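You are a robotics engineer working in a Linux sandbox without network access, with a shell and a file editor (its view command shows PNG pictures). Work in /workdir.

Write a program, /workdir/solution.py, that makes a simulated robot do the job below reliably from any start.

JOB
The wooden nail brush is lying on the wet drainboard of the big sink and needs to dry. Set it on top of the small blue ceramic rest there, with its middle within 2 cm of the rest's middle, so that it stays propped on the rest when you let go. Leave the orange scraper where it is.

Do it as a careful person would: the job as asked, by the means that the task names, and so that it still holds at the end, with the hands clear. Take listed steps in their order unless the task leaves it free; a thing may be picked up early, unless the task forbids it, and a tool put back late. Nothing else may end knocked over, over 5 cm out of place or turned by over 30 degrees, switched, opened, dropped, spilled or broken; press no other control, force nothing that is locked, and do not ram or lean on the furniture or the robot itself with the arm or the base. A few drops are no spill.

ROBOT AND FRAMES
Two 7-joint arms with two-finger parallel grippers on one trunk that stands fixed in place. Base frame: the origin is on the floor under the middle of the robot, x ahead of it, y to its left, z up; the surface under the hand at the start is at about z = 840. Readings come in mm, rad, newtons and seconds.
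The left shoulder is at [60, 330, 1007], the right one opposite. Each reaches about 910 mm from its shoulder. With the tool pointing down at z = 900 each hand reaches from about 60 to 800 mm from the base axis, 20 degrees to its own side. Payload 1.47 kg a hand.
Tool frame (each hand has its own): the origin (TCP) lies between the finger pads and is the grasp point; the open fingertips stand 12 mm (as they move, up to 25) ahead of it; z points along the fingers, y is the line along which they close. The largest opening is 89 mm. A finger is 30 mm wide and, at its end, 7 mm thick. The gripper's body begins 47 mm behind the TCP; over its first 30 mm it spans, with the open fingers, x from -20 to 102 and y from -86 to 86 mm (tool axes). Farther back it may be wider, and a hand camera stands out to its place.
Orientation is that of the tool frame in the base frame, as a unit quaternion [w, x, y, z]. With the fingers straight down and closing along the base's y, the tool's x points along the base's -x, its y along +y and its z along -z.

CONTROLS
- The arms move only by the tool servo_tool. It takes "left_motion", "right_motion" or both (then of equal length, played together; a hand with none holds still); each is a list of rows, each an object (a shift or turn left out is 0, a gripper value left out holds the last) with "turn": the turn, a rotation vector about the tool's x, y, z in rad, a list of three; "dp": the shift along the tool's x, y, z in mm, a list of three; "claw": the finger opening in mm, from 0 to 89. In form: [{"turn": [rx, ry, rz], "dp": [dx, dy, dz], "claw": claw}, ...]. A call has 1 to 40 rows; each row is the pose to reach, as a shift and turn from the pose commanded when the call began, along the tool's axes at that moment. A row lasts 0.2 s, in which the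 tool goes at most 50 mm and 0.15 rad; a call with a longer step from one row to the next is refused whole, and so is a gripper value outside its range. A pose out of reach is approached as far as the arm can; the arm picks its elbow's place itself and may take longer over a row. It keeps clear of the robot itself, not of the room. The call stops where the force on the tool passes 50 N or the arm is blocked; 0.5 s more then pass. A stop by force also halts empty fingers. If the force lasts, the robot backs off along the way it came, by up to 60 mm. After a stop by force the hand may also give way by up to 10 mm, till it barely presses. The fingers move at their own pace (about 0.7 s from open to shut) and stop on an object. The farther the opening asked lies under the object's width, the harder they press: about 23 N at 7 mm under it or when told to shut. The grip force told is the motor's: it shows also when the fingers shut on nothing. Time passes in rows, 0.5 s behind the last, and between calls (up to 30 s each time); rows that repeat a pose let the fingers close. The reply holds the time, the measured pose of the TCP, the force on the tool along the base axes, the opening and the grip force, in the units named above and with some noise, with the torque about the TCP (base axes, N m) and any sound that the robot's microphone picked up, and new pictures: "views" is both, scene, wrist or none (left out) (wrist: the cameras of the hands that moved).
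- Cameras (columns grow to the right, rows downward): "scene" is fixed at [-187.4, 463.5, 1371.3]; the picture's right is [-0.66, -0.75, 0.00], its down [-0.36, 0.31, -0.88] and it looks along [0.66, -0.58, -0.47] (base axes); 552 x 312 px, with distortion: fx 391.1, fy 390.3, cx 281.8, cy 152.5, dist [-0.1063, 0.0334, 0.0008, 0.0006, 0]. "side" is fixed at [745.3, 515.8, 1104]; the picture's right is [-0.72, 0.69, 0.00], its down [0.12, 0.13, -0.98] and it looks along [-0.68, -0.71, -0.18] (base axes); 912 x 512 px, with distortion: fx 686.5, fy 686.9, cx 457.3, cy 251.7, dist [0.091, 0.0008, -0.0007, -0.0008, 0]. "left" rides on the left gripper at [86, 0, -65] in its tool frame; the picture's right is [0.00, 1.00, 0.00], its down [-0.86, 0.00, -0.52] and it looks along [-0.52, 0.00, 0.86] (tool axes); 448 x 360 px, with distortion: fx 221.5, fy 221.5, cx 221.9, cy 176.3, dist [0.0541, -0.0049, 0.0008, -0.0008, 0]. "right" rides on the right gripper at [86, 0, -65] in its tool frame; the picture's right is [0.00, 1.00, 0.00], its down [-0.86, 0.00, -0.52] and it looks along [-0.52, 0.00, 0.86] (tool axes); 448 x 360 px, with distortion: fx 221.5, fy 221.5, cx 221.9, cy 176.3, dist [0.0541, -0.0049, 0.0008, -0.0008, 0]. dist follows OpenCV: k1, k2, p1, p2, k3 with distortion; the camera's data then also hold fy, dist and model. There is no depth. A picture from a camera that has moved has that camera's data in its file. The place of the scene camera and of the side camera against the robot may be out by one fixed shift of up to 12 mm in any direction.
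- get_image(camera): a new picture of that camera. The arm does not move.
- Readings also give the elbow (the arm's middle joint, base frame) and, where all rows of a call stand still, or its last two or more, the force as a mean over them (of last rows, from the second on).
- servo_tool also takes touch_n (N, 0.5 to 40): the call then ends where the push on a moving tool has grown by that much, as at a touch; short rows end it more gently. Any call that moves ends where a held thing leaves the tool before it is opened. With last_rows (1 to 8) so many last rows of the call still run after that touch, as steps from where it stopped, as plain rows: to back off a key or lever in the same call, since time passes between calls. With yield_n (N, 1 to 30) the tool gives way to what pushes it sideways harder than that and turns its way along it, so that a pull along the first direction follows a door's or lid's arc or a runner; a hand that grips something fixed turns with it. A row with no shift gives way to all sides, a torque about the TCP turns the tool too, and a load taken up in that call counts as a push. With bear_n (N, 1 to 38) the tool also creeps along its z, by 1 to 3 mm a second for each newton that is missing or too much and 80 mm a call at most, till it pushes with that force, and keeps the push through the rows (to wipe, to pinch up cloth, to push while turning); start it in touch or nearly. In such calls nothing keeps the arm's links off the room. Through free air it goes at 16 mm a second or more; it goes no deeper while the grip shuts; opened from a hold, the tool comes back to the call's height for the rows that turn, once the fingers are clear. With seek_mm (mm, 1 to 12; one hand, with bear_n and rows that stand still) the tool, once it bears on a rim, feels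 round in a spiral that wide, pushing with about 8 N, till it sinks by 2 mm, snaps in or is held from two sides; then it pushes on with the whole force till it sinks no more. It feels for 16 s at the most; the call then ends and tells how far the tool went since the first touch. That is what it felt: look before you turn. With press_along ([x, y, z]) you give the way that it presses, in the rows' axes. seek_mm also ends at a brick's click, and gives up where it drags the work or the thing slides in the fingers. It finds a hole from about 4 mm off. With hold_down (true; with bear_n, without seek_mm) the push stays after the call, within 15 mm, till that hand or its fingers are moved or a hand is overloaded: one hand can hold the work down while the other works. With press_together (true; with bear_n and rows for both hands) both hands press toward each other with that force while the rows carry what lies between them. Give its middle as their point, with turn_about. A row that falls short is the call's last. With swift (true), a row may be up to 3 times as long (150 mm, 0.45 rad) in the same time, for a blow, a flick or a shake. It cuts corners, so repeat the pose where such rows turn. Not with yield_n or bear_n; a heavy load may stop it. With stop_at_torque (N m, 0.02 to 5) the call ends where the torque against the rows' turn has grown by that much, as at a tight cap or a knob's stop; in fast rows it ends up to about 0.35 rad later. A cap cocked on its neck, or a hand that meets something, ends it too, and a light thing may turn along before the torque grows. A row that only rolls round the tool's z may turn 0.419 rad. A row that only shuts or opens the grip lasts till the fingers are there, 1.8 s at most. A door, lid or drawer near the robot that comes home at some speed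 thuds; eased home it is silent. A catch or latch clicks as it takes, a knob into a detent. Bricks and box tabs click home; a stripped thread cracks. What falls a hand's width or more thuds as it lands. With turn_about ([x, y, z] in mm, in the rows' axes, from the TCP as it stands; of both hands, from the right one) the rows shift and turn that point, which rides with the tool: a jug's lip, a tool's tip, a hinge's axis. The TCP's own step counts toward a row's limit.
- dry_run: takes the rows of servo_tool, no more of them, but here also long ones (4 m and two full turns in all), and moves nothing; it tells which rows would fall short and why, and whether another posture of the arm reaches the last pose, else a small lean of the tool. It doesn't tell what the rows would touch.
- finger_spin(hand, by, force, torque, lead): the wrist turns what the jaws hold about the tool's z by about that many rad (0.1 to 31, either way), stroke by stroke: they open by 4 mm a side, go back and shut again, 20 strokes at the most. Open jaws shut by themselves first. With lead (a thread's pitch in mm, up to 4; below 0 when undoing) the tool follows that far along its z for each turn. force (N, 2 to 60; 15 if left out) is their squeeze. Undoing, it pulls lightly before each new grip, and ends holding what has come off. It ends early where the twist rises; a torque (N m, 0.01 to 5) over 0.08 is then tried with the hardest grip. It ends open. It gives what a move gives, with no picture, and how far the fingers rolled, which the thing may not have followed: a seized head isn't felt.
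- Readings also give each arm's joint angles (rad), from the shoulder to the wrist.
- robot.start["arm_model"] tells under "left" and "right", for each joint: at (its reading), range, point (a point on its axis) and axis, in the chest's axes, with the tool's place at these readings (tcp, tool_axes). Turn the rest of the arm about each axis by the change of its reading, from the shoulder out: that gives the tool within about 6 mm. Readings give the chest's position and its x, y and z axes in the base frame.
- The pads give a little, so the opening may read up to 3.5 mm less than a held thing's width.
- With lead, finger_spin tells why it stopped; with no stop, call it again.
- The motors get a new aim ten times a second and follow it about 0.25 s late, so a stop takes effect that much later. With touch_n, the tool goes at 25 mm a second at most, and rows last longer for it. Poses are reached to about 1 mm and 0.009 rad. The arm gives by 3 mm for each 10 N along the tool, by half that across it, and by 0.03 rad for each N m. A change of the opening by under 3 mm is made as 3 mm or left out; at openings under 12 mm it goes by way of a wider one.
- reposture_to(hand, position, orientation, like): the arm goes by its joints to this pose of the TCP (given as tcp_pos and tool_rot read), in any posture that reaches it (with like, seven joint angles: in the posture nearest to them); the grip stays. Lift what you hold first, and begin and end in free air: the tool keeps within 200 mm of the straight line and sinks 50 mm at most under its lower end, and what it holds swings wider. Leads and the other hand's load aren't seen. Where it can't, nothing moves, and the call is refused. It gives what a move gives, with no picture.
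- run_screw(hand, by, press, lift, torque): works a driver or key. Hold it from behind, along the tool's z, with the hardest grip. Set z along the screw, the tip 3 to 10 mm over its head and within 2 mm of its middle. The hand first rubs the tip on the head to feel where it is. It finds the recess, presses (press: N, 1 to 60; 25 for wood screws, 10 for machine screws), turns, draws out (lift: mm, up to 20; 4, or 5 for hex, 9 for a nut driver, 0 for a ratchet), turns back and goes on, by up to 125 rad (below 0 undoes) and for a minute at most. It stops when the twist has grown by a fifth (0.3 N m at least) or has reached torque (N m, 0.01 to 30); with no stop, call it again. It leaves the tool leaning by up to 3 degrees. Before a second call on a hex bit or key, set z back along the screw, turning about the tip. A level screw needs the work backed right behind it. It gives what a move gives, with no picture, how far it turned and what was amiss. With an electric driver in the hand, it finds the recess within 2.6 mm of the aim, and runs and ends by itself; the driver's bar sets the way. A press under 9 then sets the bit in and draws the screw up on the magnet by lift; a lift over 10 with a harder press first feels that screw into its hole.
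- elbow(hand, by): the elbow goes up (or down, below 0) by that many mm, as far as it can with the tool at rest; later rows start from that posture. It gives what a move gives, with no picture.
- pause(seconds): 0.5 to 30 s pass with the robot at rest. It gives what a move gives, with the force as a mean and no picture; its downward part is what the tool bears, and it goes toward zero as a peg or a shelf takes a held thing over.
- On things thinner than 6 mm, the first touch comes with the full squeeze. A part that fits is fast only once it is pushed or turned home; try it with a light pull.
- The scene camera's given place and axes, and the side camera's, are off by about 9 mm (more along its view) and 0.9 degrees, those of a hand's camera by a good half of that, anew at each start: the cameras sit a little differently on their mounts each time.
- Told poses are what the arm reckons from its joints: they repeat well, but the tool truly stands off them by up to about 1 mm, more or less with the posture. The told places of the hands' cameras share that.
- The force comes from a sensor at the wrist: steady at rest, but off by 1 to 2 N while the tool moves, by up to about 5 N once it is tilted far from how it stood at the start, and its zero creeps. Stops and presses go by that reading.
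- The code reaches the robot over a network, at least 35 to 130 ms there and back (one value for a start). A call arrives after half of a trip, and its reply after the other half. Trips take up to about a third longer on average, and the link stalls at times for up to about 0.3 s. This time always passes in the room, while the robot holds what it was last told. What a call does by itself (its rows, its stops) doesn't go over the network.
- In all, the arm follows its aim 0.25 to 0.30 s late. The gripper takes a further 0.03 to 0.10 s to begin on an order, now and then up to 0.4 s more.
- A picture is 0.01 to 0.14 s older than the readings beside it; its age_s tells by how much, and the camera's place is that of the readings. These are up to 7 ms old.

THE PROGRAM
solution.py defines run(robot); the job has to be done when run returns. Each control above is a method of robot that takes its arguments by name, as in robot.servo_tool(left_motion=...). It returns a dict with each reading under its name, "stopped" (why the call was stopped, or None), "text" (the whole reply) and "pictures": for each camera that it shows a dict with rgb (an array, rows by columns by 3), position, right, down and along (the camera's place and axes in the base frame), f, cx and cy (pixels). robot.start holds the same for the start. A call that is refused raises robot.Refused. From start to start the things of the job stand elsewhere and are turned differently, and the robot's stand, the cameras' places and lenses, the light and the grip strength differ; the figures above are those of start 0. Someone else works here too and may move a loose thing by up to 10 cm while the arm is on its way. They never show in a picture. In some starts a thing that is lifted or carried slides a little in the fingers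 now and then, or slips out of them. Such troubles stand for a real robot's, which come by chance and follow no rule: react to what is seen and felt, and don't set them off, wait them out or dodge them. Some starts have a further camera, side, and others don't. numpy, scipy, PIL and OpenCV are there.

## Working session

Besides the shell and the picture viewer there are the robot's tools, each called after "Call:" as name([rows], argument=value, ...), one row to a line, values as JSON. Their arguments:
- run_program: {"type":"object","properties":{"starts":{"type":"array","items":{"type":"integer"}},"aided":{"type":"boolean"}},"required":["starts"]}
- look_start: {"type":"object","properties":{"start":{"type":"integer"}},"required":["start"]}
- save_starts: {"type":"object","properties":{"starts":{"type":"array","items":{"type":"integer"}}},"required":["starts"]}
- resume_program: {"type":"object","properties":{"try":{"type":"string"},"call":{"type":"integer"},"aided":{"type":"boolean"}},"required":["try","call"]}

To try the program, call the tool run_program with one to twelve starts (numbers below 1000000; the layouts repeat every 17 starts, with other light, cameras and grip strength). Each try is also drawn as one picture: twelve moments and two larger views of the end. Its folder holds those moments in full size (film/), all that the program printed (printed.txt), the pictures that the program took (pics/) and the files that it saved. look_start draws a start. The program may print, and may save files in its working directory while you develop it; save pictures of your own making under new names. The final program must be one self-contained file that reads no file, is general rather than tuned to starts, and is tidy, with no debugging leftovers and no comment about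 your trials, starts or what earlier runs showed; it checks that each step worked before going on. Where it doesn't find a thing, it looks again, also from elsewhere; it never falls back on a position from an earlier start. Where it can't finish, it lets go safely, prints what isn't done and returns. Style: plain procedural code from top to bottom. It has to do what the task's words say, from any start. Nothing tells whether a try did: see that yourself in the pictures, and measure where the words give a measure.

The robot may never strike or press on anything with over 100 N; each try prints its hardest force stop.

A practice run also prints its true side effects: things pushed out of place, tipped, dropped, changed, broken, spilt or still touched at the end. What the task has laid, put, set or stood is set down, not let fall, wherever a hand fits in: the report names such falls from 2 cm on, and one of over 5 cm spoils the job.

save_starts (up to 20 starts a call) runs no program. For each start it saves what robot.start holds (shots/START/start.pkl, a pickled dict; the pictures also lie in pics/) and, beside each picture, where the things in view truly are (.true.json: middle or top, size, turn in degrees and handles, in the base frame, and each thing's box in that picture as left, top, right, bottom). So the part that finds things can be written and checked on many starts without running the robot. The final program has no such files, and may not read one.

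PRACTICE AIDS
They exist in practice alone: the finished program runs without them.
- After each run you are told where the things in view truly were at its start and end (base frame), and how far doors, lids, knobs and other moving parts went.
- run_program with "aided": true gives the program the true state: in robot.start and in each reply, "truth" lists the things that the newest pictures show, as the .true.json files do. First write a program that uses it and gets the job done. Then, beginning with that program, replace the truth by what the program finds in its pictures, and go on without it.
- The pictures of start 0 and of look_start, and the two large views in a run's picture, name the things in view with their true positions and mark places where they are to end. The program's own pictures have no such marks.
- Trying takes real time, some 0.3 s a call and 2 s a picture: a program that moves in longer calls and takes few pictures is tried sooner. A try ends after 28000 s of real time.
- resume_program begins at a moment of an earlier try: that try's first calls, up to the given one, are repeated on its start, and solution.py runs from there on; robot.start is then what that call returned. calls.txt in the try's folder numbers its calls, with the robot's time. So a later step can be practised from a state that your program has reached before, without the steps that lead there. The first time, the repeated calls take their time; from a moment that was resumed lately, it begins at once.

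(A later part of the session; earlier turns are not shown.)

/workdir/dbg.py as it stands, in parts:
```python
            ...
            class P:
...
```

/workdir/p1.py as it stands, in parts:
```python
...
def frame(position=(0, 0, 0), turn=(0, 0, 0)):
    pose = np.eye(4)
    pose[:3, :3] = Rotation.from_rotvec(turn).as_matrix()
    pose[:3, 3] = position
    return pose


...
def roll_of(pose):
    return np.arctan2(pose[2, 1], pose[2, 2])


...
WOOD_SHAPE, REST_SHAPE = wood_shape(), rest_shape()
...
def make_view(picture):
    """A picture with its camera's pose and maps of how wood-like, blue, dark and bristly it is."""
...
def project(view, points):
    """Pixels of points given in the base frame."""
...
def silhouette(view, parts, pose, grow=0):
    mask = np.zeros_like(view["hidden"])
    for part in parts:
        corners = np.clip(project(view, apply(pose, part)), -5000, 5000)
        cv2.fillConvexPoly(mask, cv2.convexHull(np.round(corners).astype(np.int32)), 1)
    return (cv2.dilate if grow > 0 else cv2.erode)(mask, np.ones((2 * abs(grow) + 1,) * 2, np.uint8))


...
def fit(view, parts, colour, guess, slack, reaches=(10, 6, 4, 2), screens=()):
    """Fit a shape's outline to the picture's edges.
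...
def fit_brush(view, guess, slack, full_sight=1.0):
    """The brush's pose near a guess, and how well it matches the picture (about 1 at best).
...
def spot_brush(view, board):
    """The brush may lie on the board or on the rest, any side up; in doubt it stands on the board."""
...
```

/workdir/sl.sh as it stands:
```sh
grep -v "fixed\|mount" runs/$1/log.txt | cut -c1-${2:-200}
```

Call:
run_program(starts=[32,49,83,100,117,134,54,65,63,56,52,60], aided=true)

```text
start 32: the program ran to its end; ended at 107 s after 67 calls; force stops 0; side effects: none; picture: runs/022_start32/film.png
truly, at the start (base frame, mm): nail brush middle [350.0, -95.0, 857.0], turned 180.0 degrees; chopstick rest middle [819.0, -94.0, 847.0], turned -115.0 degrees; dough scraper middle [728.0, 20.0, 841.0], turned 180.0 degrees
truly, at the end (base frame, mm): nail brush middle [819.0, -94.0, 872.0], turned -146.0 degrees; chopstick rest middle [819.0, -94.0, 847.0], turned -115.0 degrees; dough scraper middle [728.0, 20.0, 841.0], turned 180.0 degrees; hand sink hot tap middle [944.0, -450.0, 952.0], turned to 0.0 degrees (shut 0.0, open 80.0)
truly, parts that move: hand sink hot tap turns from 0 (shut) to 80 (open) degrees: 0 at the start, 0 to 0 on the way, 0 at the end
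Things are not where they were, or the way to the brush is blocked; planning anew.
The brush does not stay put; taking hold of it again.
The brush does not stay put; taking hold of it again.
The brush lies on the rest.

start 49: the program ran to its end; ended at 59 s after 33 calls; force stops 0; side effects: none; picture: runs/022_start49/film.png
truly, at the start (base frame, mm): nail brush middle [350.0, -95.0, 857.0], turned 180.0 degrees; chopstick rest middle [819.0, -94.0, 847.0], turned -115.0 degrees
truly, at the end (base frame, mm): nail brush middle [819.0, -94.0, 872.0], turned 44.0 degrees; chopstick rest middle [819.0, -94.0, 847.0], turned -115.0 degrees; dough scraper middle [728.0, 20.0, 841.0], turned 180.0 degrees; hand sink hot tap middle [944.0, -450.0, 952.0], turned to 0.0 degrees (shut 0.0, open 80.0)
truly, parts that move: hand sink hot tap turns from 0 (shut) to 80 (open) degrees: 0 at the start, 0 to 0 on the way, 0 at the end
The brush lies on the rest.

start 83: the program ran to its end; ended at 60 s after 32 calls; force stops 0; side effects: none; picture: runs/022_start83/film.png
truly, at the start (base frame, mm): nail brush middle [350.0, -95.0, 857.0], turned 180.0 degrees; chopstick rest middle [819.0, -94.0, 847.0], turned -115.0 degrees
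truly, at the end (base frame, mm): nail brush middle [819.0, -94.0, 872.0], turned 45.0 degrees; chopstick rest middle [819.0, -94.0, 847.0], turned -115.0 degrees; dough scraper middle [728.0, 20.0, 841.0], turned 180.0 degrees; hand sink hot tap middle [944.0, -450.0, 952.0], turned to 0.0 degrees (shut 0.0, open 80.0)
truly, parts that move: hand sink hot tap turns from 0 (shut) to 80 (open) degrees: 0 at the start, 0 to 0 on the way, 0 at the end
The brush lies on the rest.

start 100: the program ran to its end; ended at 103 s after 61 calls; force stops 0; side effects: none; picture: runs/022_start100/film.png
truly, at the start (base frame, mm): nail brush middle [350.0, -95.0, 857.0], turned 180.0 degrees; chopstick rest middle [819.0, -94.0, 847.0], turned -115.0 degrees; dough scraper middle [728.0, 20.0, 841.0], turned 180.0 degrees
truly, at the end (base frame, mm): nail brush middle [819.0, -95.0, 872.0], turned 44.0 degrees; chopstick rest middle [819.0, -95.0, 847.0], turned -115.0 degrees; dough scraper middle [728.0, 20.0, 841.0], turned 180.0 degrees; hand sink hot tap middle [944.0, -450.0, 952.0], turned to 0.0 degrees (shut 0.0, open 80.0)
truly, parts that move: hand sink hot tap turns from 0 (shut) to 80 (open) degrees: 0 at the start, 0 to 0 on the way, 0 at the end
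The brush lies on the rest.

start 117: the program ran to its end; ended at 61 s after 32 calls; force stops 0; side effects: none; picture: runs/022_start117/film.png
truly, at the start (base frame, mm): nail brush middle [350.0, -95.0, 857.0], turned 180.0 degrees; chopstick rest middle [819.0, -94.0, 847.0], turned -115.0 degrees; dough scraper middle [728.0, 20.0, 841.0], turned 180.0 degrees
truly, at the end (base frame, mm): nail brush middle [819.0, -94.0, 872.0], turned 44.0 degrees; chopstick rest middle [819.0, -94.0, 847.0], turned -115.0 degrees; dough scraper middle [728.0, 20.0, 841.0], turned 180.0 degrees; hand sink hot tap middle [944.0, -450.0, 952.0], turned to 0.0 degrees (shut 0.0, open 80.0)
truly, parts that move: hand sink hot tap turns from 0 (shut) to 80 (open) degrees: 0 at the start, 0 to 0 on the way, 0 at the end
The brush lies on the rest.

start 134: the program ran to its end; ended at 79 s after 44 calls; force stops 0; side effects: none; picture: runs/022_start134/film.png
truly, at the start (base frame, mm): nail brush middle [350.0, -95.0, 857.0], turned 180.0 degrees; chopstick rest middle [819.0, -94.0, 847.0], turned -115.0 degrees
truly, at the end (base frame, mm): nail brush middle [814.0, -105.0, 872.0], turned -136.0 degrees; chopstick rest middle [819.0, -94.0, 847.0], turned -115.0 degrees; dough scraper middle [728.0, 20.0, 841.0], turned 180.0 degrees; hand sink hot tap middle [944.0, -450.0, 952.0], turned to 0.0 degrees (shut 0.0, open 80.0)
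truly, parts that move: hand sink hot tap turns from 0 (shut) to 80 (open) degrees: 0 at the start, 0 to 0 on the way, 0 at the end
Things are not where they were, or the way to the brush is blocked; planning anew.
Things are not where they were, or the way to the brush is blocked; planning anew.
The brush lies on the rest.

start 54: the program ran to its end; ended at 62 s after 39 calls; force stops 0; side effects: none; picture: runs/022_start54/film.png
truly, at the start (base frame, mm): nail brush middle [509.0, 35.0, 857.0], turned -180.0 degrees; chopstick rest middle [294.0, -130.0, 847.0], turned -79.0 degrees; dough scraper middle [570.0, 144.0, 841.0], turned 180.0 degrees
truly, at the end (base frame, mm): nail brush middle [294.0, -127.0, 872.0], turned -179.0 degrees; chopstick rest middle [294.0, -130.0, 847.0], turned -79.0 degrees; dough scraper middle [570.0, 144.0, 841.0], turned 180.0 degrees
Things are not where they were, or the way to the brush is blocked; planning anew.
The brush lies on the rest.

start 65: the program ran to its end; ended at 76 s after 43 calls; force stops 0; side effects: none; picture: runs/022_start65/film.png
truly, at the start (base frame, mm): nail brush middle [537.0, 110.0, 857.0], turned 135.0 degrees; chopstick rest middle [501.0, -132.0, 847.0], turned 75.0 degrees
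truly, at the end (base frame, mm): nail brush middle [506.0, -121.0, 872.0], turned 136.0 degrees; chopstick rest middle [501.0, -132.0, 847.0], turned 75.0 degrees; dough scraper middle [797.0, -9.0, 841.0], turned 135.0 degrees; hand soap pump middle [529.0, -790.0, 1254.0], slid to -0.0 (shut 0.0, open 16.0); hand sink hot tap middle [632.0, -703.0, 952.0], turned to 0.0 degrees (shut 0.0, open 80.0)
truly, parts that move: hand soap pump slides from 0 (shut) to 16 (open) mm: -0 at the start, -0 to -0 on the way, -0 at the end; hand sink hot tap turns from 0 (shut) to 80 (open) degrees: 0 at the start, 0 to 0 on the way, 0 at the end
Things are not where they were, or the way to the brush is blocked; planning anew.
Things are not where they were, or the way to the brush is blocked; planning anew.
The brush lies on the rest.

start 63: the program ran to its end; ended at 121 s after 72 calls; force stops 0; side effects: none; picture: runs/022_start63/film.png
truly, at the start (base frame, mm): nail brush middle [337.0, -1.0, 857.0], turned 180.0 degrees; chopstick rest middle [386.0, -187.0, 847.0], turned 6.0 degrees; dough scraper middle [481.0, -30.0, 841.0], turned 180.0 degrees
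truly, at the end (base frame, mm): nail brush middle [389.0, -185.0, 872.0], turned 175.0 degrees; chopstick rest middle [386.0, -187.0, 847.0], turned 6.0 degrees; dough scraper middle [481.0, -30.0, 841.0], turned 180.0 degrees
The brush has slipped out of the fingers; looking for it.
The brush has slipped out of the fingers; looking for it.
The brush lies on the rest.

start 56: the program ran to its end; ended at 198 s after 135 calls; force stops 0; side effects: none; picture: runs/022_start56/film.png
truly, at the start (base frame, mm): nail brush middle [284.0, 230.0, 857.0], turned 180.0 degrees; chopstick rest middle [309.0, 167.0, 847.0], turned 4.0 degrees; dough scraper middle [570.0, 212.0, 841.0], turned 180.0 degrees
truly, at the end (base frame, mm): nail brush middle [338.0, 162.0, 873.0], turned -60.0 degrees; chopstick rest middle [338.0, 163.0, 847.0], turned 30.0 degrees; dough scraper middle [570.0, 212.0, 841.0], turned 180.0 degrees
The brush has slipped out of the fingers; looking for it.
Things are not where they were, or the way to the brush is blocked; planning anew.
Things are not where they were, or the way to the brush is blocked; planning anew.
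Things are not where they were, or the way to the brush is blocked; planning anew.
Things are not where they were, or the way to the brush is blocked; planning anew.
Things are not where they were, or the way to the brush is blocked; planning anew.
The brush has slipped out of the fingers; looking for it.
Things are not where they were, or the way to the brush is blocked; planning anew.
The brush has slipped out of the fingers; looking for it.
The brush lies on the rest.

start 52: the program ran to its end; ended at 52 s after 32 calls; force stops 0; side effects: none; picture: runs/022_start52/film.png
truly, at the start (base frame, mm): nail brush middle [563.0, 84.0, 857.0], turned -180.0 degrees; chopstick rest middle [426.0, 144.0, 847.0], turned -40.0 degrees; dough scraper middle [526.0, 20.0, 841.0], turned 180.0 degrees
truly, at the end (base frame, mm): nail brush middle [426.0, 144.0, 872.0], turned -169.0 degrees; chopstick rest middle [426.0, 144.0, 847.0], turned -40.0 degrees; dough scraper middle [526.0, 20.0, 841.0], turned 180.0 degrees
The brush lies on the rest.

start 60: the program ran to its end; ended at 64 s after 34 calls; force stops 0; side effects: none; picture: runs/022_start60/film.png
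truly, at the start (base frame, mm): nail brush middle [659.0, -110.0, 857.0], turned 180.0 degrees; chopstick rest middle [428.0, -145.0, 847.0], turned -36.0 degrees; dough scraper middle [683.0, -30.0, 841.0], turned 180.0 degrees
truly, at the end (base frame, mm): nail brush middle [428.0, -145.0, 872.0], turned 144.0 degrees; chopstick rest middle [428.0, -145.0, 847.0], turned -36.0 degrees; dough scraper middle [683.0, -30.0, 841.0], turned 180.0 degrees
The brush lies on the rest.
```

```bash
cd /workdir; sh sl.sh 022_start56 170 | grep -v "spot_rest hand None" | head -120
```

```text
    board [231.5 277. ] 0.3 0.34
    spot_brush hand [540.1 249.3 857.6] h5.1 roll-1.2 pitch3.6 ERR [256.1  19.3   0.6] 5.1 truetilt 0 q0.53
    spot_brush hand [296.2 224.4 866.3] h2.0 roll-1.7 pitch-0.8 ERR [12.2 -5.6  9.3] 2.0 truetilt 0 q0.29
    spot_rest hand [308.7 166.8 840. ] h4.3 roll-0.0 pitch-0.0 ERR [-0.3 -0.2  0.3] 0.3 truetilt 0 q0.92
    board [231.5 275.5] 0.3 0.35
    spot_brush hand None q0.00
    spot_rest hand [309.5 167.5 839.9] h3.9 roll0.0 pitch0.0 ERR [0.5 0.5 0.2] -0.1 truetilt 0 q0.81
    unreachable [309.48 167.46 885.65   0.07  -0.  ]
    unreachable [309.48 167.46 885.65  -0.11  -0.  ]
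    unreachable [309.48 167.46 885.65   0.24  -0.  ]
    unreachable [309.48 167.46 885.65  -0.28  -0.  ]
    unreachable [309.48 167.46 885.65   0.42  -0.  ]
[10.4] get_ready ('right', array([266.59, 234.97, 870.82,  -3.23,  -0.  ]), array([ 0. ,  0. , 14.3]))
    spot_brush hand [281.7 229.  855.3] h0.6 roll-2.1 pitch-1.7 ERR [-2.3 -1.  -1.7] 0.6 truetilt 0 q0.88
    spot_rest hand [308.3 164.7 839.9] h-0.9 roll-0.0 pitch0.0 ERR [-0.7 -2.3  0.2] -4.9 truetilt 0 q0.61
    spot_brush hand [282.9 229.9 856.4] h0.5 roll-0.3 pitch-0.9 ERR [-1.1 -0.1 -0.6] 0.5 truetilt 0 q0.96
    follow [283.6 230.4 857.2] h0.5 roll-0.3 pitch-0.9 ERR [-0.4  0.4  0.2] 0.5 truetilt 0
    hold True [ 0.3 -0.4 14.7] pitch 1.2 w 35.7 [283.3 230.1 856.8] h0.8 roll-0.1 pitch-1.2 ERR [-0.7  0.1 -0.2] 0.8 truetilt 0
[34.7] pick_up True
[34.7] choose_placing (array([308.93, 167.07, 886.02,  -3.07,   0.02]), 'room', array([48.5]), 'off', array([ 0. , -0. , 31.4]), 'phi', 0)
    route [[283.0, 230.0, 938.0], [228.0, 217.0, 938.0], [241.0, 163.0, 938.0]]
   [38.5] stopped: stopped in row 7 (right hand): the held thing left the tool; the commanded pose is now the measured one [283.   229.8  938.1   -3.14   0.  ]
[38.5] carry False [283.   229.8  938.1   -3.14   0.  ]
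    hold False [ 0.3 -0.4 14.7] pitch 1.2 w 26.1 [283.3 230.1 856.8] h0.8 roll-0.1 pitch-1.2 ERR [-0.7 53.1 -6.2] -20.2 truetilt 150
The brush has slipped out of the fingers; looking for it.
[39.9] put_back None
    spot_brush hand [280.7 185.4 855.6] h25.0 roll179.3 pitch3.5 ERR [-3.3  8.4 -7.4] 4.0 truetilt 150 q0.51
    spot_brush hand [283.5 172.8 858.6] h21.7 roll86.5 pitch3.5 ERR [-0.5 -4.2 -4.4] 0.7 truetilt 150 q0.50
[44.9] search True
[44.9] get_ready ('right', array([267.01, 183.72, 882.14,  -2.65,  -0.  ]), array([ 0. ,  0. , 24.3]))
    spot_brush hand None q0.00
Things are not where they were, or the way to the brush is blocked; planning anew.
[54.1] pick_up False
    spot_brush hand [285.7 182.3 850.9] h16.3 roll179.7 pitch-5.9 ERR [  1.7   5.3 -12.1] -4.7 truetilt 150 q0.52
    spot_brush hand None q0.00
[58.4] search True
[58.4] get_ready ('right', array([266.85, 183.97, 882.24,  -2.6 ,  -0.  ]), array([ 0. ,  0. , 24.3]))
    spot_brush hand [282.3 171.1 855.1] h21.5 roll88.5 pitch1.6 ERR [-1.7 -5.9 -7.9] 0.5 truetilt 150 q0.75
Things are not where they were, or the way to the brush is blocked; planning anew.
[67.0] pick_up False
[69.5] get_ready ('right', array([282.31, 171.08, 879.39,  -2.77,  -0.  ]), array([ 0. ,  0. , 24.3]))
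    spot_brush hand [283.  169.7 854. ] h21.5 roll87.8 pitch2.2 ERR [-1.  -7.3 -9. ] 0.5 truetilt 150 q0.60
    spot_brush hand [284.7 173.2 867.9] h21.6 roll178.7 pitch7.4 ERR [ 0.7 -3.8  4.9] 0.6 truetilt 150 q0.56
Things are not where they were, or the way to the brush is blocked; planning anew.
[75.4] pick_up False
[79.9] get_ready ('right', array([284.72, 173.23, 881.22,  -2.77,  -0.  ]), array([ 0. ,  0. , 13.3]))
    spot_brush hand [283.3 168.9 852.9] h21.6 roll86.3 pitch-0.6 ERR [ -0.7  -8.1 -10.1] 0.6 truetilt 150 q0.59
Things are not where they were, or the way to the brush is blocked; planning anew.
[81.7] pick_up False
[84.0] get_ready ('right', array([280.31, 167.69, 880.12,  -2.76,   0.25]), array([-3.6,  0. , 27.2]))
    spot_brush hand [282.7 167.6 851.7] h21.4 roll88.5 pitch0.4 ERR [ -1.3  -9.4 -11.3] 0.4 truetilt 150 q0.63
    spot_rest hand [312.3 152.9 839.9] h21.4 roll-0.0 pitch-0.0 ERR [-0.7 -3.1  0.2] 4.4 truetilt 0 q0.57
    spot_brush hand [283.7 171.8 864.6] h21.2 roll178.9 pitch5.1 ERR [-0.3 -5.2  1.6] 0.2 truetilt 150 q0.54
    spot_rest hand [312.6 153.8 839.8] h21.1 roll-0.0 pitch0.0 ERR [-0.4 -2.2  0.1] 4.1 truetilt 0 q0.65
Things are not where they were, or the way to the brush is blocked; planning anew.
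[90.4] pick_up False
[94.8] get_ready ('right', array([283.72, 171.83, 881.91,  -2.77,  -0.  ]), array([ 0. ,  0. , 17.3]))
    spot_brush hand [283.2 171.2 863.7] h21.9 roll-179.9 pitch5.6 ERR [-0.8 -5.8  0.7] 0.9 truetilt 150 q0.56
    spot_brush hand [284.5 172.9 866.3] h21.6 roll-179.4 pitch6.1 ERR [ 0.5 -4.1  3.3] 0.6 truetilt 150 q0.54
    follow [285.1 173.8 865.7] h22.2 roll177.5 pitch5.7 ERR [ 1.1 -3.2  2.7] 1.2 truetilt 150
    hold True [ 0.2 -0.5 25.8] pitch 0.0 w 32.8 [284.1 173.  857.8] h21.8 roll180.0 pitch-0.3 ERR [-0.9  0.  -0.2] 0.8 truetilt 176
[108.9] pick_up True
[108.9] choose_placing (array([309.3 , 166.92, 897.15,  -3.07,   0.  ]), 'room', array([48.6]), 'off', array([ 0. , -0. , 31.4]), 'phi', 0)
    route [[284.0, 172.0, 949.0], [242.0, 163.0, 949.0]]
[112.5] carry True [240.8  163.3  948.4   -3.07   0.01]
    hold True [-0.  -0.5 26.2] pitch 0.1 w 32.8 [241.4 163.7 922.1] h4.3 roll179.6 pitch0.1 ERR [-0.6 -0.3 -0.9] 0.3 truetilt 175
    spot_rest hand [313.4 150.8 839.7] h23.7 roll-0.0 pitch0.0 ERR [-1.6 -0.2 -0. ] 0.7 truetilt 0 q0.90
[113.3] choose_placing (array([313.57, 150.34, 897.29,  -2.73,   0.  ]), 'room', array([53.4]), 'off', array([-0. ,  0. , 31.4]), 'phi', 0)
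    route [[241.0, 163.0, 949.0], [251.0, 123.0, 949.0]]
[115.0] carry False [251.2  123.   949.7   -2.73   0.  ]
    hold False [-0.  -0.5 26.2] pitch 0.1 w 28.1 [241.4 163.7 922.1] h4.3 roll179.6 pitch0.1 ERR [-10.6  40.7   3.1] -19.7 truetilt 179
The brush has slipped out of the fingers; looking for it.
[116.4] put_back None
    spot_brush hand None q0.00
    spot_brush hand [256.8 107.8 856. ] h59.8 roll-82.7 pitch-2.2 ERR [-3.2 -0.2 -2. ] 0.8 truetilt 90 q0.95
[121.1] search True
[121.1] get_ready ('right', array([256.76, 107.77, 870.29,  -2.1 ,  -0.  ]), array([ 0. ,  0. , 14.3]))
    spot_brush hand [260.5 110.4 861.3] h59.3 roll-84.2 pitch-2.6 ERR [0.5 2.4 3.3] 0.3 truetilt 90 q0.86
    spot_rest hand [337.  161.9 839.8] h30.5 roll-0.0 pitch0.0 ERR [-1.  -1.1  0.1] 0.5 truetilt 0 q0.71
Things are not where they were, or the way to the brush is blocked; planning anew.
[129.5] pick_up False
[131.8] get_ready ('right', array([260.5 , 110.37, 875.59,  -2.11,  -0.  ]), array([ 0. ,  0. , 14.3]))
    spot_brush hand [260.6 110.4 860.9] h59.2 roll-82.5 pitch-1.9 ERR [0.6 2.4 2.9] 0.2 truetilt 90 q0.88
    spot_rest hand [337.2 162.  839.9] h30.6 roll-0.0 pitch0.0 ERR [-0.8 -1.   0.2] 0.6 truetilt 0 q0.77
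    spot_brush hand [259.8 108.3 858.1] h59.2 roll-90.7 pitch-0.1 ERR [-0.2  0.3  0.1] 0.2 truetilt 90 q0.92
    spot_rest hand [336.9 163.1 839.4] h31.1 roll-0.0 pitch0.0 ERR [-1.1  0.1 -0.3] 1.1 truetilt 0 q0.62
    follow [259.4 108.6 857.9] h59.4 roll-91.2 pitch-0.7 ERR [-0.6  0.6 -0.1] 0.4 truetilt 90
    hold True [ 0.1 -0.1 14. ] pitch -0.2 w 33.9 [259.3 109.  858.3] h59.4 roll-89.9 pitch-0.1 ERR [-0.7  1.   0.3] 0.4 truetilt 90
[145.7] pick_up True
[145.7] choose_placing (array([337.27, 161.99, 886.51,  -1.04,  -0.  ]), 'room', array([74.6]), 'off', array([ 0. ,  0. , 32.7]), 'phi', 90)
    route [[259.0, 109.0, 903.0], [313.0, 56.0, 903.0], [372.0, 104.0, 903.0]]
   [149.3] stopped: stopped in row 6 (right hand): the held thing left the tool; the commanded pose is now the measured one [314.    56.5  902.9   -1.57  -0.  ]
[149.3] carry False [314.    56.5  902.9   -1.57  -0.  ]
    hold False [ 0.1 -0.1 14. ] pitch -0.2 w 25.2 [259.3 109.  858.3] h59.4 roll-89.9 pitch-0.1 ERR [-62.7  49.    1.3] -30.6 truetilt 77
The brush has slipped out of the fingers; looking for it.
[150.7] put_back None
    spot_brush hand None q0.00
    spot_brush hand [322.7  58.5 857.7] h-90.1 roll77.9 pitch-1.3 ERR [ 0.7 -1.5  0.7] -0.1 truetilt 77 q0.82
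[157.4] search True
[157.4] get_ready ('right', array([322.72,  58.55, 871.96,  -1.57,  -0.  ]), array([ 0. ,  0. , 14.3]))
    spot_brush hand [322.8  58.1 856.9] h-89.8 roll77.2 pitch-0.2 ERR [ 0.8 -1.9 -0.1] 0.2 truetilt 77 q0.79
    spot_brush hand [322.7  61.1 862. ] h89.4 roll-80.8 pitch5.0 ERR [0.7 1.1 5. ] -0.6 truetilt 77 q0.83
    follow [322.   60.7 858.6] h89.7 roll-78.5 pitch1.0 ERR [-0.   0.7  1.6] -0.3 truetilt 77
    hold True [-1.5 -0.  17.9] pitch -0.4 w 33.9 [322.7  60.3 858.6] h89.8 roll-89.9 pitch0.3 ERR [-0.3  0.3  0.6] -0.2 truetilt 89
[175.3] pick_up True
[175.3] choose_placing (array([336.34, 163.44, 890.42,  -1.04,  -0.01]), 'room', array([75.9]), 'off', array([ 0. ,  0. , 32.7]), 'phi', -90)
    route [[323.0, 62.0, 906.0], [372.0, 104.0, 906.0]]
[178.7] carry True [371.4  104.2  906.7   -1.04  -0.  ]
    hold True [-1.6 -0.1 18.1] pitch -0.2 w 33.9 [372.  102.8 888.8] h121.0 roll-90.3 pitch0.1 ERR [-1.   0.8  0.8] -0.0 truetilt 90
    spot_rest hand [337.3 162.6 838.8] h30.1 roll-0.0 pitch0.0 ERR [-0.7 -0.4 -0.9] 0.1 truetilt 0 q0.74
[179.6] choose_placing (array([336.52, 164.07, 889.62,  -1.04,  -0.  ]), 'room', array([76.4]), 'off', array([-0. ,  0. , 32.7]), 'phi', -90)
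    route [[371.0, 104.0, 906.0], [337.0, 164.0, 906.0]]
[181.3] carry True [336.   163.4  905.1   -1.04  -0.01]
    hold True [-1.6 -0.1 18.3] pitch -0.0 w 33.9 [336.7 161.8 886.6] h121.0 roll-89.8 pitch-0.5 ERR [-0.3  0.8  0.6] 0.0 truetilt 89
   [186.7] stopped: stopped in row 8 (right hand): the force on the tool changed by as much as was asked; the commanded pose now l [336.8  164.4  891.5   -1.05  -0.  ]
    hold True [-1.6 -0.1 18.3] pitch 0.1 w 33.9 [337.6 163.  873.2] h120.4 roll-89.8 pitch-0.1 ERR [-0.4 -0.   0.2] 0.4 truetilt 89
[187.6] lower_onto_rest True
    follow [337.3 162.7 873.1] h120.4 roll-90.6 pitch-0.3 ERR [-0.7  0.7  0.1] 0.4 truetilt 90
[189.8] let_go True
    spot_brush hand [337.5 161.1 870.4] h-59.8 roll81.0 pitch1.7 ERR [-0.5 -0.9 -2.6] 0.2 truetilt 90 q0.84
```

```bash
cd /workdir && sh sl.sh 022_start32 170 | grep -v "spot_rest hand None" | tail -n +12; echo =====; sh sl.sh 022_start100 170 | grep -v "spot_rest hand None" | tail -n +10; echo ====; sh sl.sh 022_start134 170 | grep -v "spot_rest hand None" | tail -n +6
```

```text
    spot_brush hand [348.4 -94.7 853.1] h0.1 roll-0.7 pitch3.6 ERR [-1.6  0.3 -3.9] 0.1 truetilt 0 q0.99
    spot_brush hand [349.9 -94.8 856.3] h-0.2 roll0.1 pitch-0.4 ERR [-0.1  0.2 -0.7] -0.2 truetilt 0 q1.00
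    follow [349.9 -95.2 856. ] h-0.1 roll-0.6 pitch-0.2 ERR [-0.1 -0.2 -1. ] -0.1 truetilt 0
    hold True [-5.  -0.  19.6] pitch 36.4 w 36.0 [349.9 -95.1 856.1] h-0.4 roll0.1 pitch-0.8 ERR [-0.1 -0.1 -0.9] -0.4 truetilt 0
[36.9] pick_up True
[36.9] choose_placing (array([815.38, -98.47, 890.14,   3.92,   0.64]), 'room', array([9.9]), 'off', array([ 0. ,  0. , 31.4]), 'phi', -20)
    route [[342.0, -95.0, 942.0], [751.0, -162.0, 942.0]]
[43.8] carry True [ 751.3  -160.5   942.9     3.92    0.63]
    hold True [-4.7 -0.1 18.5] pitch 38.1 w 36.0 [ 756.3 -155.5  925.3] h44.7 roll-0.3 pitch-1.8 ERR [-0.7 -0.5  0.3] -0.3 truetilt 1
    spot_rest hand [818.3 -95.1 839.9] h64.2 roll-0.0 pitch-0.0 ERR [-0.7 -1.1  0.2] -0.8 truetilt 0 q0.64
[44.6] choose_placing (array([813.27, -96.79, 888.75,   3.74,   0.66]), 'room', array([10.]), 'off', array([ 3. ,  0. , 31.4]), 'phi', -30)
    route [[751.0, -161.0, 941.0], [813.0, -97.0, 941.0]]
[46.4] carry True [812.9  -95.6  940.9    3.75   0.67]
    hold True [-5.  -0.  19.5] pitch 37.1 w 36.0 [819.1 -91.  922.4] h35.0 roll-0.2 pitch1.2 ERR [ 0.1  0.  -0.6] -0.0 truetilt 3
   [54.2] stopped: stopped in row 9 (right hand): the force on the tool changed by as much as was asked; the commanded pose now l [813.2  -97.   890.6    3.73   0.65]
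    hold True [-5.1 -0.1 19.5] pitch 36.5 w 36.0 [819.6 -92.7 872. ] h34.1 roll-0.4 pitch0.5 ERR [-0.4  0.3 -1. ] 0.1 truetilt 1
[54.9] lower_onto_rest True
    follow [819.8 -90.8 868.2] h33.4 roll4.0 pitch7.1 ERR [-0.2  2.2 -3.8] -0.6 truetilt 0
The brush does not stay put; taking hold of it again.
[58.8] let_go False
[58.8] choose_placing (array([812.13, -99.35, 890.01,   3.74,   0.64]), 'room', array([11.]), 'off', array([ 0. ,  0. , 31.4]), 'phi', -30)
    route [[813.0, -97.0, 942.0], [722.0, -48.0, 942.0], [737.0, -150.0, 942.0]]
[64.2] carry True [ 737.5  -150.    942.      3.74    0.64]
    hold True [-5.3  0.2 19.9] pitch 38.1 w 36.0 [ 743.8 -144.9  923.2] h34.5 roll-0.1 pitch-1.6 ERR [-0.2  0.1 -0.8] 0.5 truetilt 1
    spot_rest hand [817.8 -94.1 839.9] h64.2 roll-0.0 pitch-0.0 ERR [-1.2 -0.1  0.2] -0.8 truetilt 0 q0.71
[65.0] choose_placing (array([811.03, -98.47, 890.2 ,   3.74,   0.66]), 'room', array([10.2]), 'off', array([-0. ,  0. , 31.4]), 'phi', -30)
    route [[738.0, -149.0, 942.0], [811.0, -98.0, 942.0]]
[67.0] carry True [811.1  -98.9  941.9    3.73   0.66]
    hold True [-5.4  0.1 19.9] pitch 38.7 w 36.0 [817.9 -94.6 922.6] h33.8 roll0.0 pitch-0.8 ERR [-0.1  0.4 -0.4] -0.2 truetilt 1
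   [74.8] stopped: stopped in row 9 (right hand): the force on the tool changed by as much as was asked; the commanded pose now l [811.3  -98.7  891.2    3.74   0.68]
    hold True [-5.4 -0.  19.9] pitch 38.2 w 36.0 [818.1 -94.  872.3] h34.0 roll0.1 pitch0.5 ERR [ 0.1  0.  -0.7] 0.0 truetilt 2
[75.6] lower_onto_rest True
    follow [818.4 -92.  868.2] h32.2 roll6.4 pitch7.1 ERR [ 0.4  2.  -3.8] -0.8 truetilt 0
The brush does not stay put; taking hold of it again.
[79.4] let_go False
[79.4] choose_placing (array([811.12, -98.6 , 890.2 ,   3.74,   0.67]), 'room', array([10.]), 'off', array([ 0. ,  0. , 31.4]), 'phi', -30)
    route [[811.0, -99.0, 942.0], [816.0, -165.0, 942.0], [750.0, -171.0, 942.0]]
[84.1] carry True [ 749.9  -172.    942.6     3.74    0.67]
    hold True [-5.6 -0.  21.5] pitch 38.4 w 36.0 [ 756.8 -166.3  922.5] h33.9 roll0.1 pitch-0.1 ERR [-0.2  0.7 -1.5] -0.1 truetilt 0
    spot_rest hand [818.3 -94.3 839.9] h64.7 roll-0.0 pitch-0.0 ERR [-0.7 -0.3  0.2] -0.3 truetilt 0 q0.77
[84.9] choose_placing (array([811.01, -99.38, 891.57,   3.75,   0.67]), 'room', array([10.4]), 'off', array([-0. ,  0. , 31.4]), 'phi', -30)
    route [[750.0, -171.0, 944.0], [816.0, -166.0, 944.0], [811.0, -99.0, 944.0]]
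[88.1] carry True [ 811.8  -100.    943.7     3.75    0.67]
    hold True [-5.4 -0.1 21.1] pitch 39.4 w 36.0 [818.8 -94.7 923.9] h34.4 roll-0.1 pitch-1.3 ERR [-0.2  0.3 -1.1] 0.4 truetilt 1
   [96.2] stopped: stopped in row 11 (right hand): the force on the tool changed by as much as was asked; the commanded pose now  [811.3  -99.   891.3    3.75   0.69]
    hold True [-5.3 -0.1 20.8] pitch 39.4 w 36.0 [818.7 -94.1 872.1] h34.3 roll0.3 pitch0.4 ERR [-0.3 -0.1 -0.9] 0.3 truetilt 1
[97.1] lower_onto_rest True
    follow [818.8 -92.9 869.6] h33.6 roll1.9 pitch3.6 ERR [-0.2  1.1 -2.4] -0.4 truetilt 0
[99.3] let_go True
    spot_brush hand [818.3 -93.7 871.2] h34.1 roll-0.6 pitch-0.4 ERR [-0.7  0.3 -0.8] 0.1 truetilt 0 q0.91
[107.1] stays_on_rest True
The brush lies on the rest.
=====
    spot_brush hand [350.  -95.5 857.6] h-0.0 roll-0.2 pitch-0.8 ERR [ 0.  -0.5  0.6] -0.0 truetilt 0 q1.00
    follow [349.9 -95.3 856.7] h-0.0 roll0.2 pitch-0.6 ERR [-0.1 -0.3 -0.3] -0.0 truetilt 0
    hold True [-5.1  0.1 20.8] pitch 35.2 w 36.1 [349.7 -95.6 856.4] h0.3 roll-0.1 pitch-0.0 ERR [-0.3 -0.6 -0.6] 0.3 truetilt 0
[29.2] pick_up True
[29.2] choose_placing (array([ 812.14, -102.23,  891.26,   -2.33,    0.61]), 'room', array([9.7]), 'off', array([-0. ,  0. , 31.4]), 'phi', -20)
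    route [[358.0, -96.0, 943.0], [751.0, -167.0, 943.0]]
[37.4] carry True [ 751.4  -167.6   943.1    -2.32    0.62]
    hold True [-7.4 -0.  24.7] pitch 31.8 w 36.1 [ 756.9 -161.3  918.7] h-133.3 roll-0.2 pitch-3.5 ERR [ 0.9 -0.3 -0.3] -0.3 truetilt 3
    spot_rest hand [819.4 -94.4 839.8] h64.7 roll-0.0 pitch-0.0 ERR [ 0.4 -0.4  0.1] -0.3 truetilt 0 q0.86
[38.2] choose_placing (array([813.87, -98.18, 896.09,  -2.54,   0.56]), 'room', array([20.]), 'off', array([ 0. , -0. , 31.4]), 'phi', -30)
    route [[751.0, -167.0, 948.0], [814.0, -98.0, 948.0]]
[41.1] carry True [813.9  -98.3  947.6   -2.54   0.55]
    hold True [-9.  -0.1 27.5] pitch 31.0 w 36.1 [819.3 -94.1 920. ] h-145.4 roll-0.1 pitch-0.5 ERR [ 0.3 -0.1 -1. ] -0.4 truetilt 0
   [49.4] stopped: stopped in row 11 (right hand): the force on the tool changed by as much as was asked; the commanded pose now  [814.1  -97.8  899.3   -2.53   0.55]
    hold True [-9.  -0.1 27.6] pitch 31.3 w 36.1 [819.5 -94.  871.1] h-145.1 roll0.0 pitch-0.0 ERR [ 0.5 -0.  -0.9] -0.1 truetilt 0
[50.3] lower_onto_rest True
    follow [819.5 -94.6 871.2] h-145.6 roll-0.1 pitch-0.1 ERR [ 0.5  0.4 -0.8] 0.4 truetilt 0
[52.6] let_go True
    spot_brush hand [816.7 -95.4 864.5] h35.6 roll0.1 pitch-5.0 ERR [-2.3 -0.4 -7.5] 1.6 truetilt 0 q0.83
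[60.7] stays_on_rest False
[60.7] get_ready ('right', array([810.52, -99.81, 893.03,  -2.52,   0.62]), array([-10.4,   0. ,  27.6]))
    spot_brush hand [817.6 -95.  865. ] h34.3 roll-0.5 pitch-0.6 ERR [-1.4  0.  -7. ] 0.3 truetilt 0 q0.86
    spot_brush hand [819.4 -94.7 871.9] h34.3 roll-0.2 pitch0.4 ERR [ 0.4  0.3 -0.1] 0.3 truetilt 0 q0.92
    follow [819.5 -94.6 871.4] h34.5 roll0.6 pitch1.1 ERR [ 0.5  0.4 -0.6] 0.5 truetilt 0
    hold True [-11.   -0.1  28.9] pitch 35.1 w 36.1 [819.6 -94.7 871.3] h34.5 roll-0.1 pitch0.6 ERR [ 0.6  0.3 -0.7] 0.5 truetilt 0
[76.7] pick_up True
[76.7] choose_placing (array([814.03, -99.74, 901.26,  -2.36,   0.61]), 'room', array([20.2]), 'off', array([ 0. , -0. , 31.4]), 'phi', -20)
    route [[813.0, -99.0, 953.0], [751.0, -162.0, 953.0]]
[80.8] carry True [ 750.3  -161.8   952.8    -2.36    0.61]
    hold True [-11.   -0.1  29. ] pitch 35.1 w 36.1 [ 755.8 -156.6  922.9] h44.4 roll0.1 pitch-0.4 ERR [-0.2  0.4 -0.1] 0.4 truetilt 1
    spot_rest hand [818.7 -94.5 839.9] h64.8 roll-0.0 pitch-0.0 ERR [-0.3  0.5  0.2] -0.2 truetilt 0 q0.76
[81.6] choose_placing (array([813.31, -99.92, 901.31,  -2.36,   0.61]), 'room', array([20.1]), 'off', array([ 0. ,  0. , 31.4]), 'phi', -20)
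    route [[751.0, -162.0, 953.0], [813.0, -100.0, 953.0]]
[83.7] carry True [ 813.3  -100.1   953.5    -2.36    0.61]
    hold True [-11.   -0.1  28.7] pitch 35.3 w 36.1 [818.5 -95.2 923.7] h44.4 roll0.1 pitch-0.1 ERR [-0.5 -0.2 -0.3] 0.4 truetilt 1
   [92.0] stopped: stopped in row 10 (right hand): the force on the tool changed by as much as was asked; the commanded pose now  [814.1  -99.6  901.5   -2.36   0.62]
    hold True [-11.   -0.1  29. ] pitch 34.9 w 36.1 [819.4 -94.  871.5] h44.4 roll0.2 pitch0.5 ERR [ 0.4  0.  -0.5] 0.4 truetilt 1
[92.8] lower_onto_rest True
    follow [819.7 -94.3 871.3] h44.5 roll0.8 pitch0.8 ERR [ 0.7  0.7 -0.7] 0.5 truetilt 0
[95.2] let_go True
    spot_brush hand [819.3 -94.9 869.9] h44.2 roll-3.7 pitch-3.2 ERR [ 0.3  0.1 -2.1] 0.2 truetilt 0 q0.76
[103.2] stays_on_rest True
The brush lies on the rest.
====
    board [225.5 225. ] 0.0 0.51
    spot_brush hand [348.3 -94.1 857.2] h-1.6 roll0.6 pitch-4.3 ERR [-1.7  0.9  0.2] -1.6 truetilt 0 q1.00
    spot_rest hand [807.2 -90.  840. ] h66.7 roll0.0 pitch0.0 ERR [-11.8   4.    0.3] 1.7 truetilt 0 q0.90
[12.3] get_ready ('right', array([355.84, -94.34, 875.78,  -0.03,   0.62]), array([-4.6,  0. , 19.5]))
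    spot_brush hand [347.6 -94.1 854.9] h0.5 roll1.0 pitch-3.0 ERR [-2.4  0.9 -2.1] 0.5 truetilt 0 q1.00
    spot_brush hand [428.2 -67.1 864.7] h0.7 roll79.0 pitch-1.0 ERR [-16.8   0.9   7.7] -1.3 truetilt 0 q0.20
Things are not where they were, or the way to the brush is blocked; planning anew.
[21.0] pick_up False
[25.0] get_ready ('right', array([420.62, -67.19, 883.28,  -3.13,   0.62]), array([-4.6,  0. , 19.5]))
    spot_brush hand [445.2 -68.5 851. ] h2.6 roll0.5 pitch-1.5 ERR [ 0.2 -0.5 -6. ] 0.6 truetilt 0 q0.97
Things are not where they were, or the way to the brush is blocked; planning anew.
[34.7] pick_up False
[36.9] get_ready ('right', array([439.6 , -68.77, 869.45,  -3.1 ,   0.45]), array([-2.9,  0. , 19.1]))
    spot_brush hand [444.3 -68.5 854. ] h2.2 roll0.8 pitch4.7 ERR [-0.7 -0.5 -3. ] 0.2 truetilt 0 q0.96
    spot_brush hand [445.3 -68.  856.9] h2.1 roll1.6 pitch1.2 ERR [ 0.3  0.  -0.1] 0.1 truetilt 0 q0.98
    follow [445.  -68.  856.7] h2.0 roll0.0 pitch1.2 ERR [ 0.   0.  -0.3] -0.0 truetilt 0
    hold True [-3.4 -0.  18.6] pitch 24.8 w 36.0 [445.1 -67.9 856.5] h2.4 roll0.3 pitch1.2 ERR [ 0.1  0.1 -0.5] 0.4 truetilt 0
[50.9] pick_up True
[50.9] choose_placing (array([803.4 , -92.87, 889.66,  -2.5 ,   0.43]), 'room', array([11.6]), 'off', array([ 0. , -0. , 31.4]), 'phi', -30)
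    route [[440.0, -68.0, 942.0], [736.0, -143.0, 942.0]]
[56.9] carry True [ 736.4  -142.7   941.     -2.5     0.43]
    hold True [-3.5 -0.  18.7] pitch 25.3 w 36.0 [ 740.1 -140.   922.7] h36.8 roll-0.1 pitch-0.3 ERR [ 0.1  0.  -1.3] -0.2 truetilt 1
    spot_rest hand [819.9 -93.9 839.9] h64.5 roll-0.0 pitch0.0 ERR [0.9 0.1 0.2] -0.5 truetilt 0 q0.93
[57.7] choose_placing (array([ 811.31, -108.09,  889.78,   -2.37,    0.44]), 'room', array([8.7]), 'off', array([-12. ,   0. ,  31.4]), 'phi', -20)
    route [[736.0, -143.0, 942.0], [811.0, -108.0, 942.0]]
[59.7] carry True [ 811.3  -108.    941.9    -2.36    0.44]
    hold True [-3.2 -0.1 18.3] pitch 24.8 w 36.0 [ 814.7 -104.2  924.2] h44.8 roll-0.2 pitch0.5 ERR [-0.3 -0.2  0.2] -0.2 truetilt 1
   [67.6] stopped: stopped in row 10 (right hand): the force on the tool changed by as much as was asked; the commanded pose now  [ 812.3  -108.4   890.5    -2.36    0.43
    hold True [-3.1 -0.1 18.3] pitch 24.5 w 36.0 [ 814.1 -105.5  873. ] h44.8 roll-0.0 pitch0.1 ERR [ 0.1  0.5 -0. ] -0.2 truetilt 1
[68.4] lower_onto_rest True
    follow [ 813.7 -105.1  872.1] h44.2 roll-0.7 pitch1.3 ERR [-0.3 -0.1  0.1] 0.2 truetilt 0
[70.7] let_go True
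    spot_brush hand [ 814.9 -104.7  871.3] h44.3 roll-1.9 pitch-0.3 ERR [ 0.9  0.3 -0.7] 0.3 truetilt 0 q0.80
[78.7] stays_on_rest True
The brush lies on the rest.
```

```bash
cd /workdir && cat > t7.py <<'E'
exec(open('p1.py').read())
import pickle,sys
np.set_printoptions(suppress=True)
def load(d):
    v=make_view(d['pic']); v.update({k:d[k] for k in('pose','hidden','tool')}); return v
V=pickle.load(open('runs/022_start32/views.pkl','rb')); ims=[]
for k,d in enumerate(V):
    if d['hold'] is not None and 42<d['opening']<52:
        v=load(d); g=V[k-1]['tool']@d['hold']; im=d['pic']['rgb'][...,::-1].copy()
        for sl in ((6,6,3,4,8,6),(4,4,2,2,3,4)):
            p,s,u=fit(v,WOOD_SHAPE,'wood',g,sl); print(k,sl,np.round((inv(g)@p)[:3,3],1),np.round(np.degrees(Rotation.from_matrix((inv(g)@p)[:3,:3]).as_rotvec()),1),round(s,2),round(u,2))
            if sl[0]==6: cv2.drawContours(im,cv2.findContours(silhouette(v,WOOD_SHAPE,p),0,1)[0],-1,(0,0,255),1)
        cv2.drawContours(im,cv2.findContours(silhouette(v,WOOD_SHAPE,g),0,1)[0],-1,(0,255,0),1)
        ims+=[im[100:,110:340],d['pic']['rgb'][100:,110:340,::-1],np.repeat((v['wood']*(1-.6*v['hidden'])*255).astype(np.uint8)[100:,110:340,None],3,2)]
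a=cv2.resize(np.hstack(ims[:3]),None,fx=1.8,fy=1.8)
W=pickle.load(open('runs/022_start56/views.pkl','rb'))
b=np.hstack([W[0]['pic']['rgb'],W[1]['pic']['rgb'],W[2]['pic']['rgb']])[...,::-1]
cv2.imwrite('v/t7.png',np.vstack([a,cv2.resize(b,(a.shape[1],int(b.shape[0]*a.shape[1]/b.shape[1])))]))
E
python3 t7.py
```

```text
11 (6, 6, 3, 4, 8, 6) [ 1.2  1.5 -3.8] [ 4.3 -6.7 -0.6] 0.86 0.75
11 (4, 4, 2, 2, 3, 4) [ 1.1  0.7 -3.9] [ 0.5 -5.5 -0.6] 0.84 0.69
15 (6, 6, 3, 4, 8, 6) [ 1.3  1.4 -4.1] [ 6.2 -6.7 -1.4] 0.86 0.69
15 (4, 4, 2, 2, 3, 4) [ 1.5  0.4 -4.8] [ 0.7 -5.6 -1.7] 0.86 0.71
19 (6, 6, 3, 4, 8, 6) [ 0.7  0.9 -2.6] [ 1.5 -3.2 -0.6] 0.83 0.7
19 (4, 4, 2, 2, 3, 4) [ 0.4  0.3 -1.1] [-0.4  0.2 -0.1] 0.79 0.75
```

View /workdir/v/t7.png

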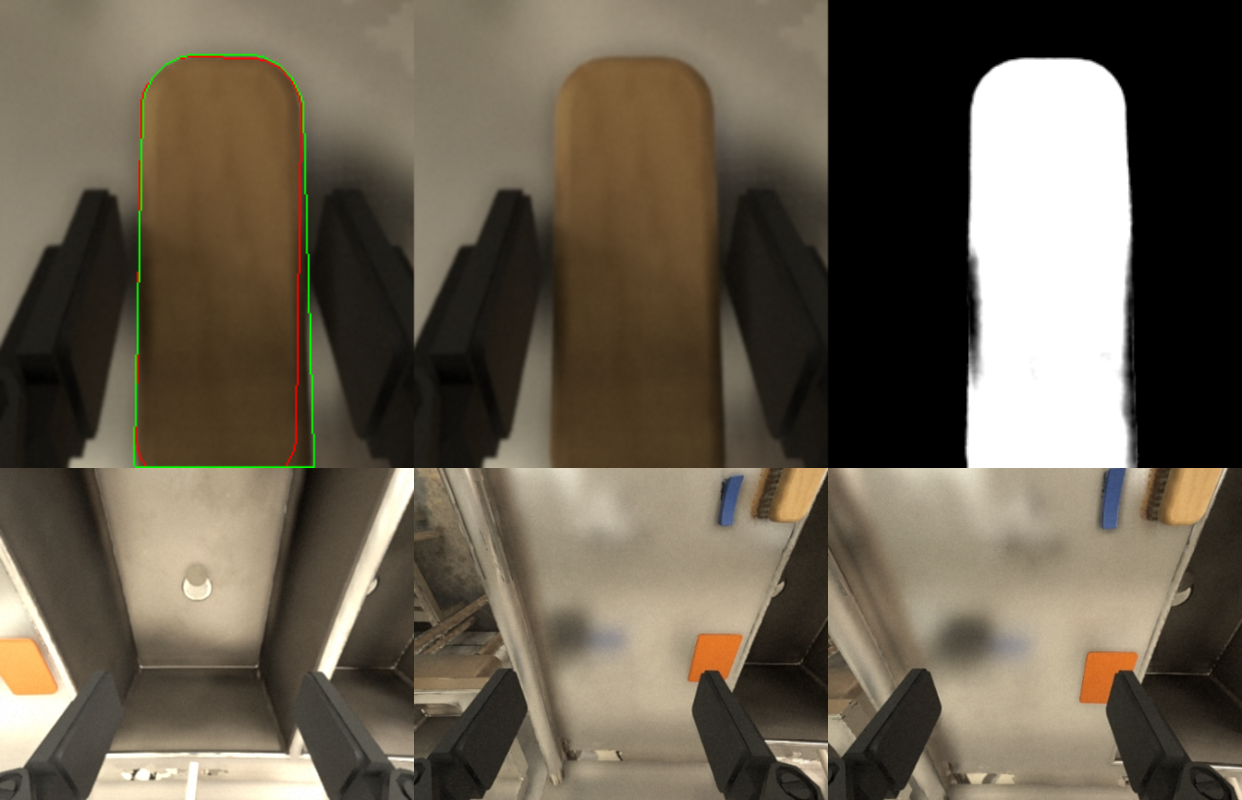

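```bash
cd /workdir && nproc && cat > t8.py <<'E'
# regression of spot_brush on logged hand views; args: source edit "old=>new" (or -), run globs
import sys,glob,pickle,os
os.environ['OMP_NUM_THREADS']='1'
src=open('p1.py').read()
for e in sys.argv[1].split(';;'):
    if '=>' in e:
        a,b=e.split('=>'); assert a in src,a; src=src.replace(a,b)
exec(src); cv2.setNumThreads(1)
np.set_printoptions(suppress=True)
def one(f):
    out=[]
    for k,d in enumerate(pickle.load(open(f,'rb'))):
        if 'tool' not in d or d.get('board') is None or not d.get('truth'): continue
        t=[x for x in d['truth'] if x['name']=='nail brush']
        if not t or t[0]['tilt']>5: continue
        t=t[0]; v=make_view(d['pic']); v.update({k:d[k] for k in('pose','hidden','tool')})
        c=np.array(t['centre'],float); px=project(v,c); H,W=v['hidden'].shape
        if not(30<px[0]<W-30 and 30<px[1]<H-30): continue
        dist=norm(d['tool'][:3,3]-c)
        if dist<35:
            g=frame(c+[1,1,0],[0,0,np.radians(t['yaw'])]); p,q=fit_brush(v,g,(6,6,3,4,8,6),.3); kind='held' if d['opening']<40 else 'open'
            if not q: p=None
        else:
            p,q=spot_brush(v,d['board']); kind='near' if dist<90 else 'mid' if dist<190 else 'far'
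        out.append((kind,f.split('/')[1],k,None if p is None else (norm((p[:3,3]-c)[:2]),p[2,3]-c[2],abs(np.degrees(np.arcsin(p[2,0]))),abs(np.degrees(roll_of(p))),q)))
    return out
from multiprocessing import Pool
files=sorted(f for g in sys.argv[2:] for f in glob.glob(f'runs/{g}/views.pkl'))
with Pool(os.cpu_count()) as P: R=sum(P.map(one,files),[])
for kind in('held','open','near','mid','far'):
    r=[x for x in R if x[0]==kind]; a=np.array([x[3] for x in r if x[3]])
    print(kind,len(r),'none',sum(x[3] is None for x in r),'| xy,z,pitch,roll,q mean',np.round(abs(a).mean(0),2),'max',np.round(abs(a).max(0)[:4],1),'qmin %.2f'%a[:,4].min(),'zbias %.1f'%a[:,1].mean())
    for x in r:
        if x[3] is None or (kind in('held','open','near') and (x[3][0]>3 or abs(x[3][1])>3.5 or x[3][2]>5)) or x[3][3]>20: print('    ',x[1],x[2],None if x[3] is None else np.round(x[3],1))
E
time python3 t8.py - '021*' '022*'; python3 t8.py 'ramp(light, 0.25, 0.40)=>ramp(light, 0.10, 0.20)' '021*' '022*'
```

```text
2
held 68 none 0 | xy,z,pitch,roll,q mean [0.61 0.69 0.74 0.55 0.97] max [1.5 3.8 4.6 3.1] qmin 0.79 zbias -0.6
     022_start32 7 [ 1.1 -3.8  4.6  1.2  0.9]
open 38 none 0 | xy,z,pitch,roll,q mean [0.65 0.74 0.96 0.67 0.93] max [2.2 4.5 7.3 4.3] qmin 0.65 zbias -0.7
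     022_start32 11 [ 2.2 -3.8  7.3  4.3  0.7]
     022_start32 15 [ 1.9 -4.5  7.   3.4  0.6]
near 23 none 0 | xy,z,pitch,roll,q mean [0.54 0.38 0.58 0.54 0.98] max [1.3 1.1 1.5 1.6] qmin 0.92 zbias -0.2
mid 52 none 1 | xy,z,pitch,roll,q mean [1.51 2.64 2.11 0.79 0.94] max [4.5 7.5 6.4 3.7] qmin 0.76 zbias -2.6
     021_start32 5 None
far 13 none 0 | xy,z,pitch,roll,q mean [1.38 1.42 2.58 0.57 0.97] max [3.7 5.2 5.6 1.1] qmin 0.95 zbias -0.4
held 68 none 0 | xy,z,pitch,roll,q mean [0.57 0.57 0.6  0.53 0.97] max [1.4 1.6 3.5 3.5] qmin 0.76 zbias -0.5
open 38 none 0 | xy,z,pitch,roll,q mean [0.55 0.54 0.5  0.48 0.96] max [1.8 1.4 1.4 1.8] qmin 0.85 zbias -0.5
near 23 none 0 | xy,z,pitch,roll,q mean [0.54 0.39 0.55 0.54 0.98] max [1.3 1.1 1.5 1.9] qmin 0.89 zbias -0.3
mid 52 none 1 | xy,z,pitch,roll,q mean [1.51 2.63 2.11 0.76 0.94] max [4.5 7.5 6.4 3.7] qmin 0.76 zbias -2.6
     021_start32 5 None
far 13 none 0 | xy,z,pitch,roll,q mean [1.43 1.45 2.69 0.52 0.97] max [3.8 5.2 5.6 1.1] qmin 0.95 zbias -0.4
real	0m46.010s
user	1m26.761s
sys	0m0.458s
```

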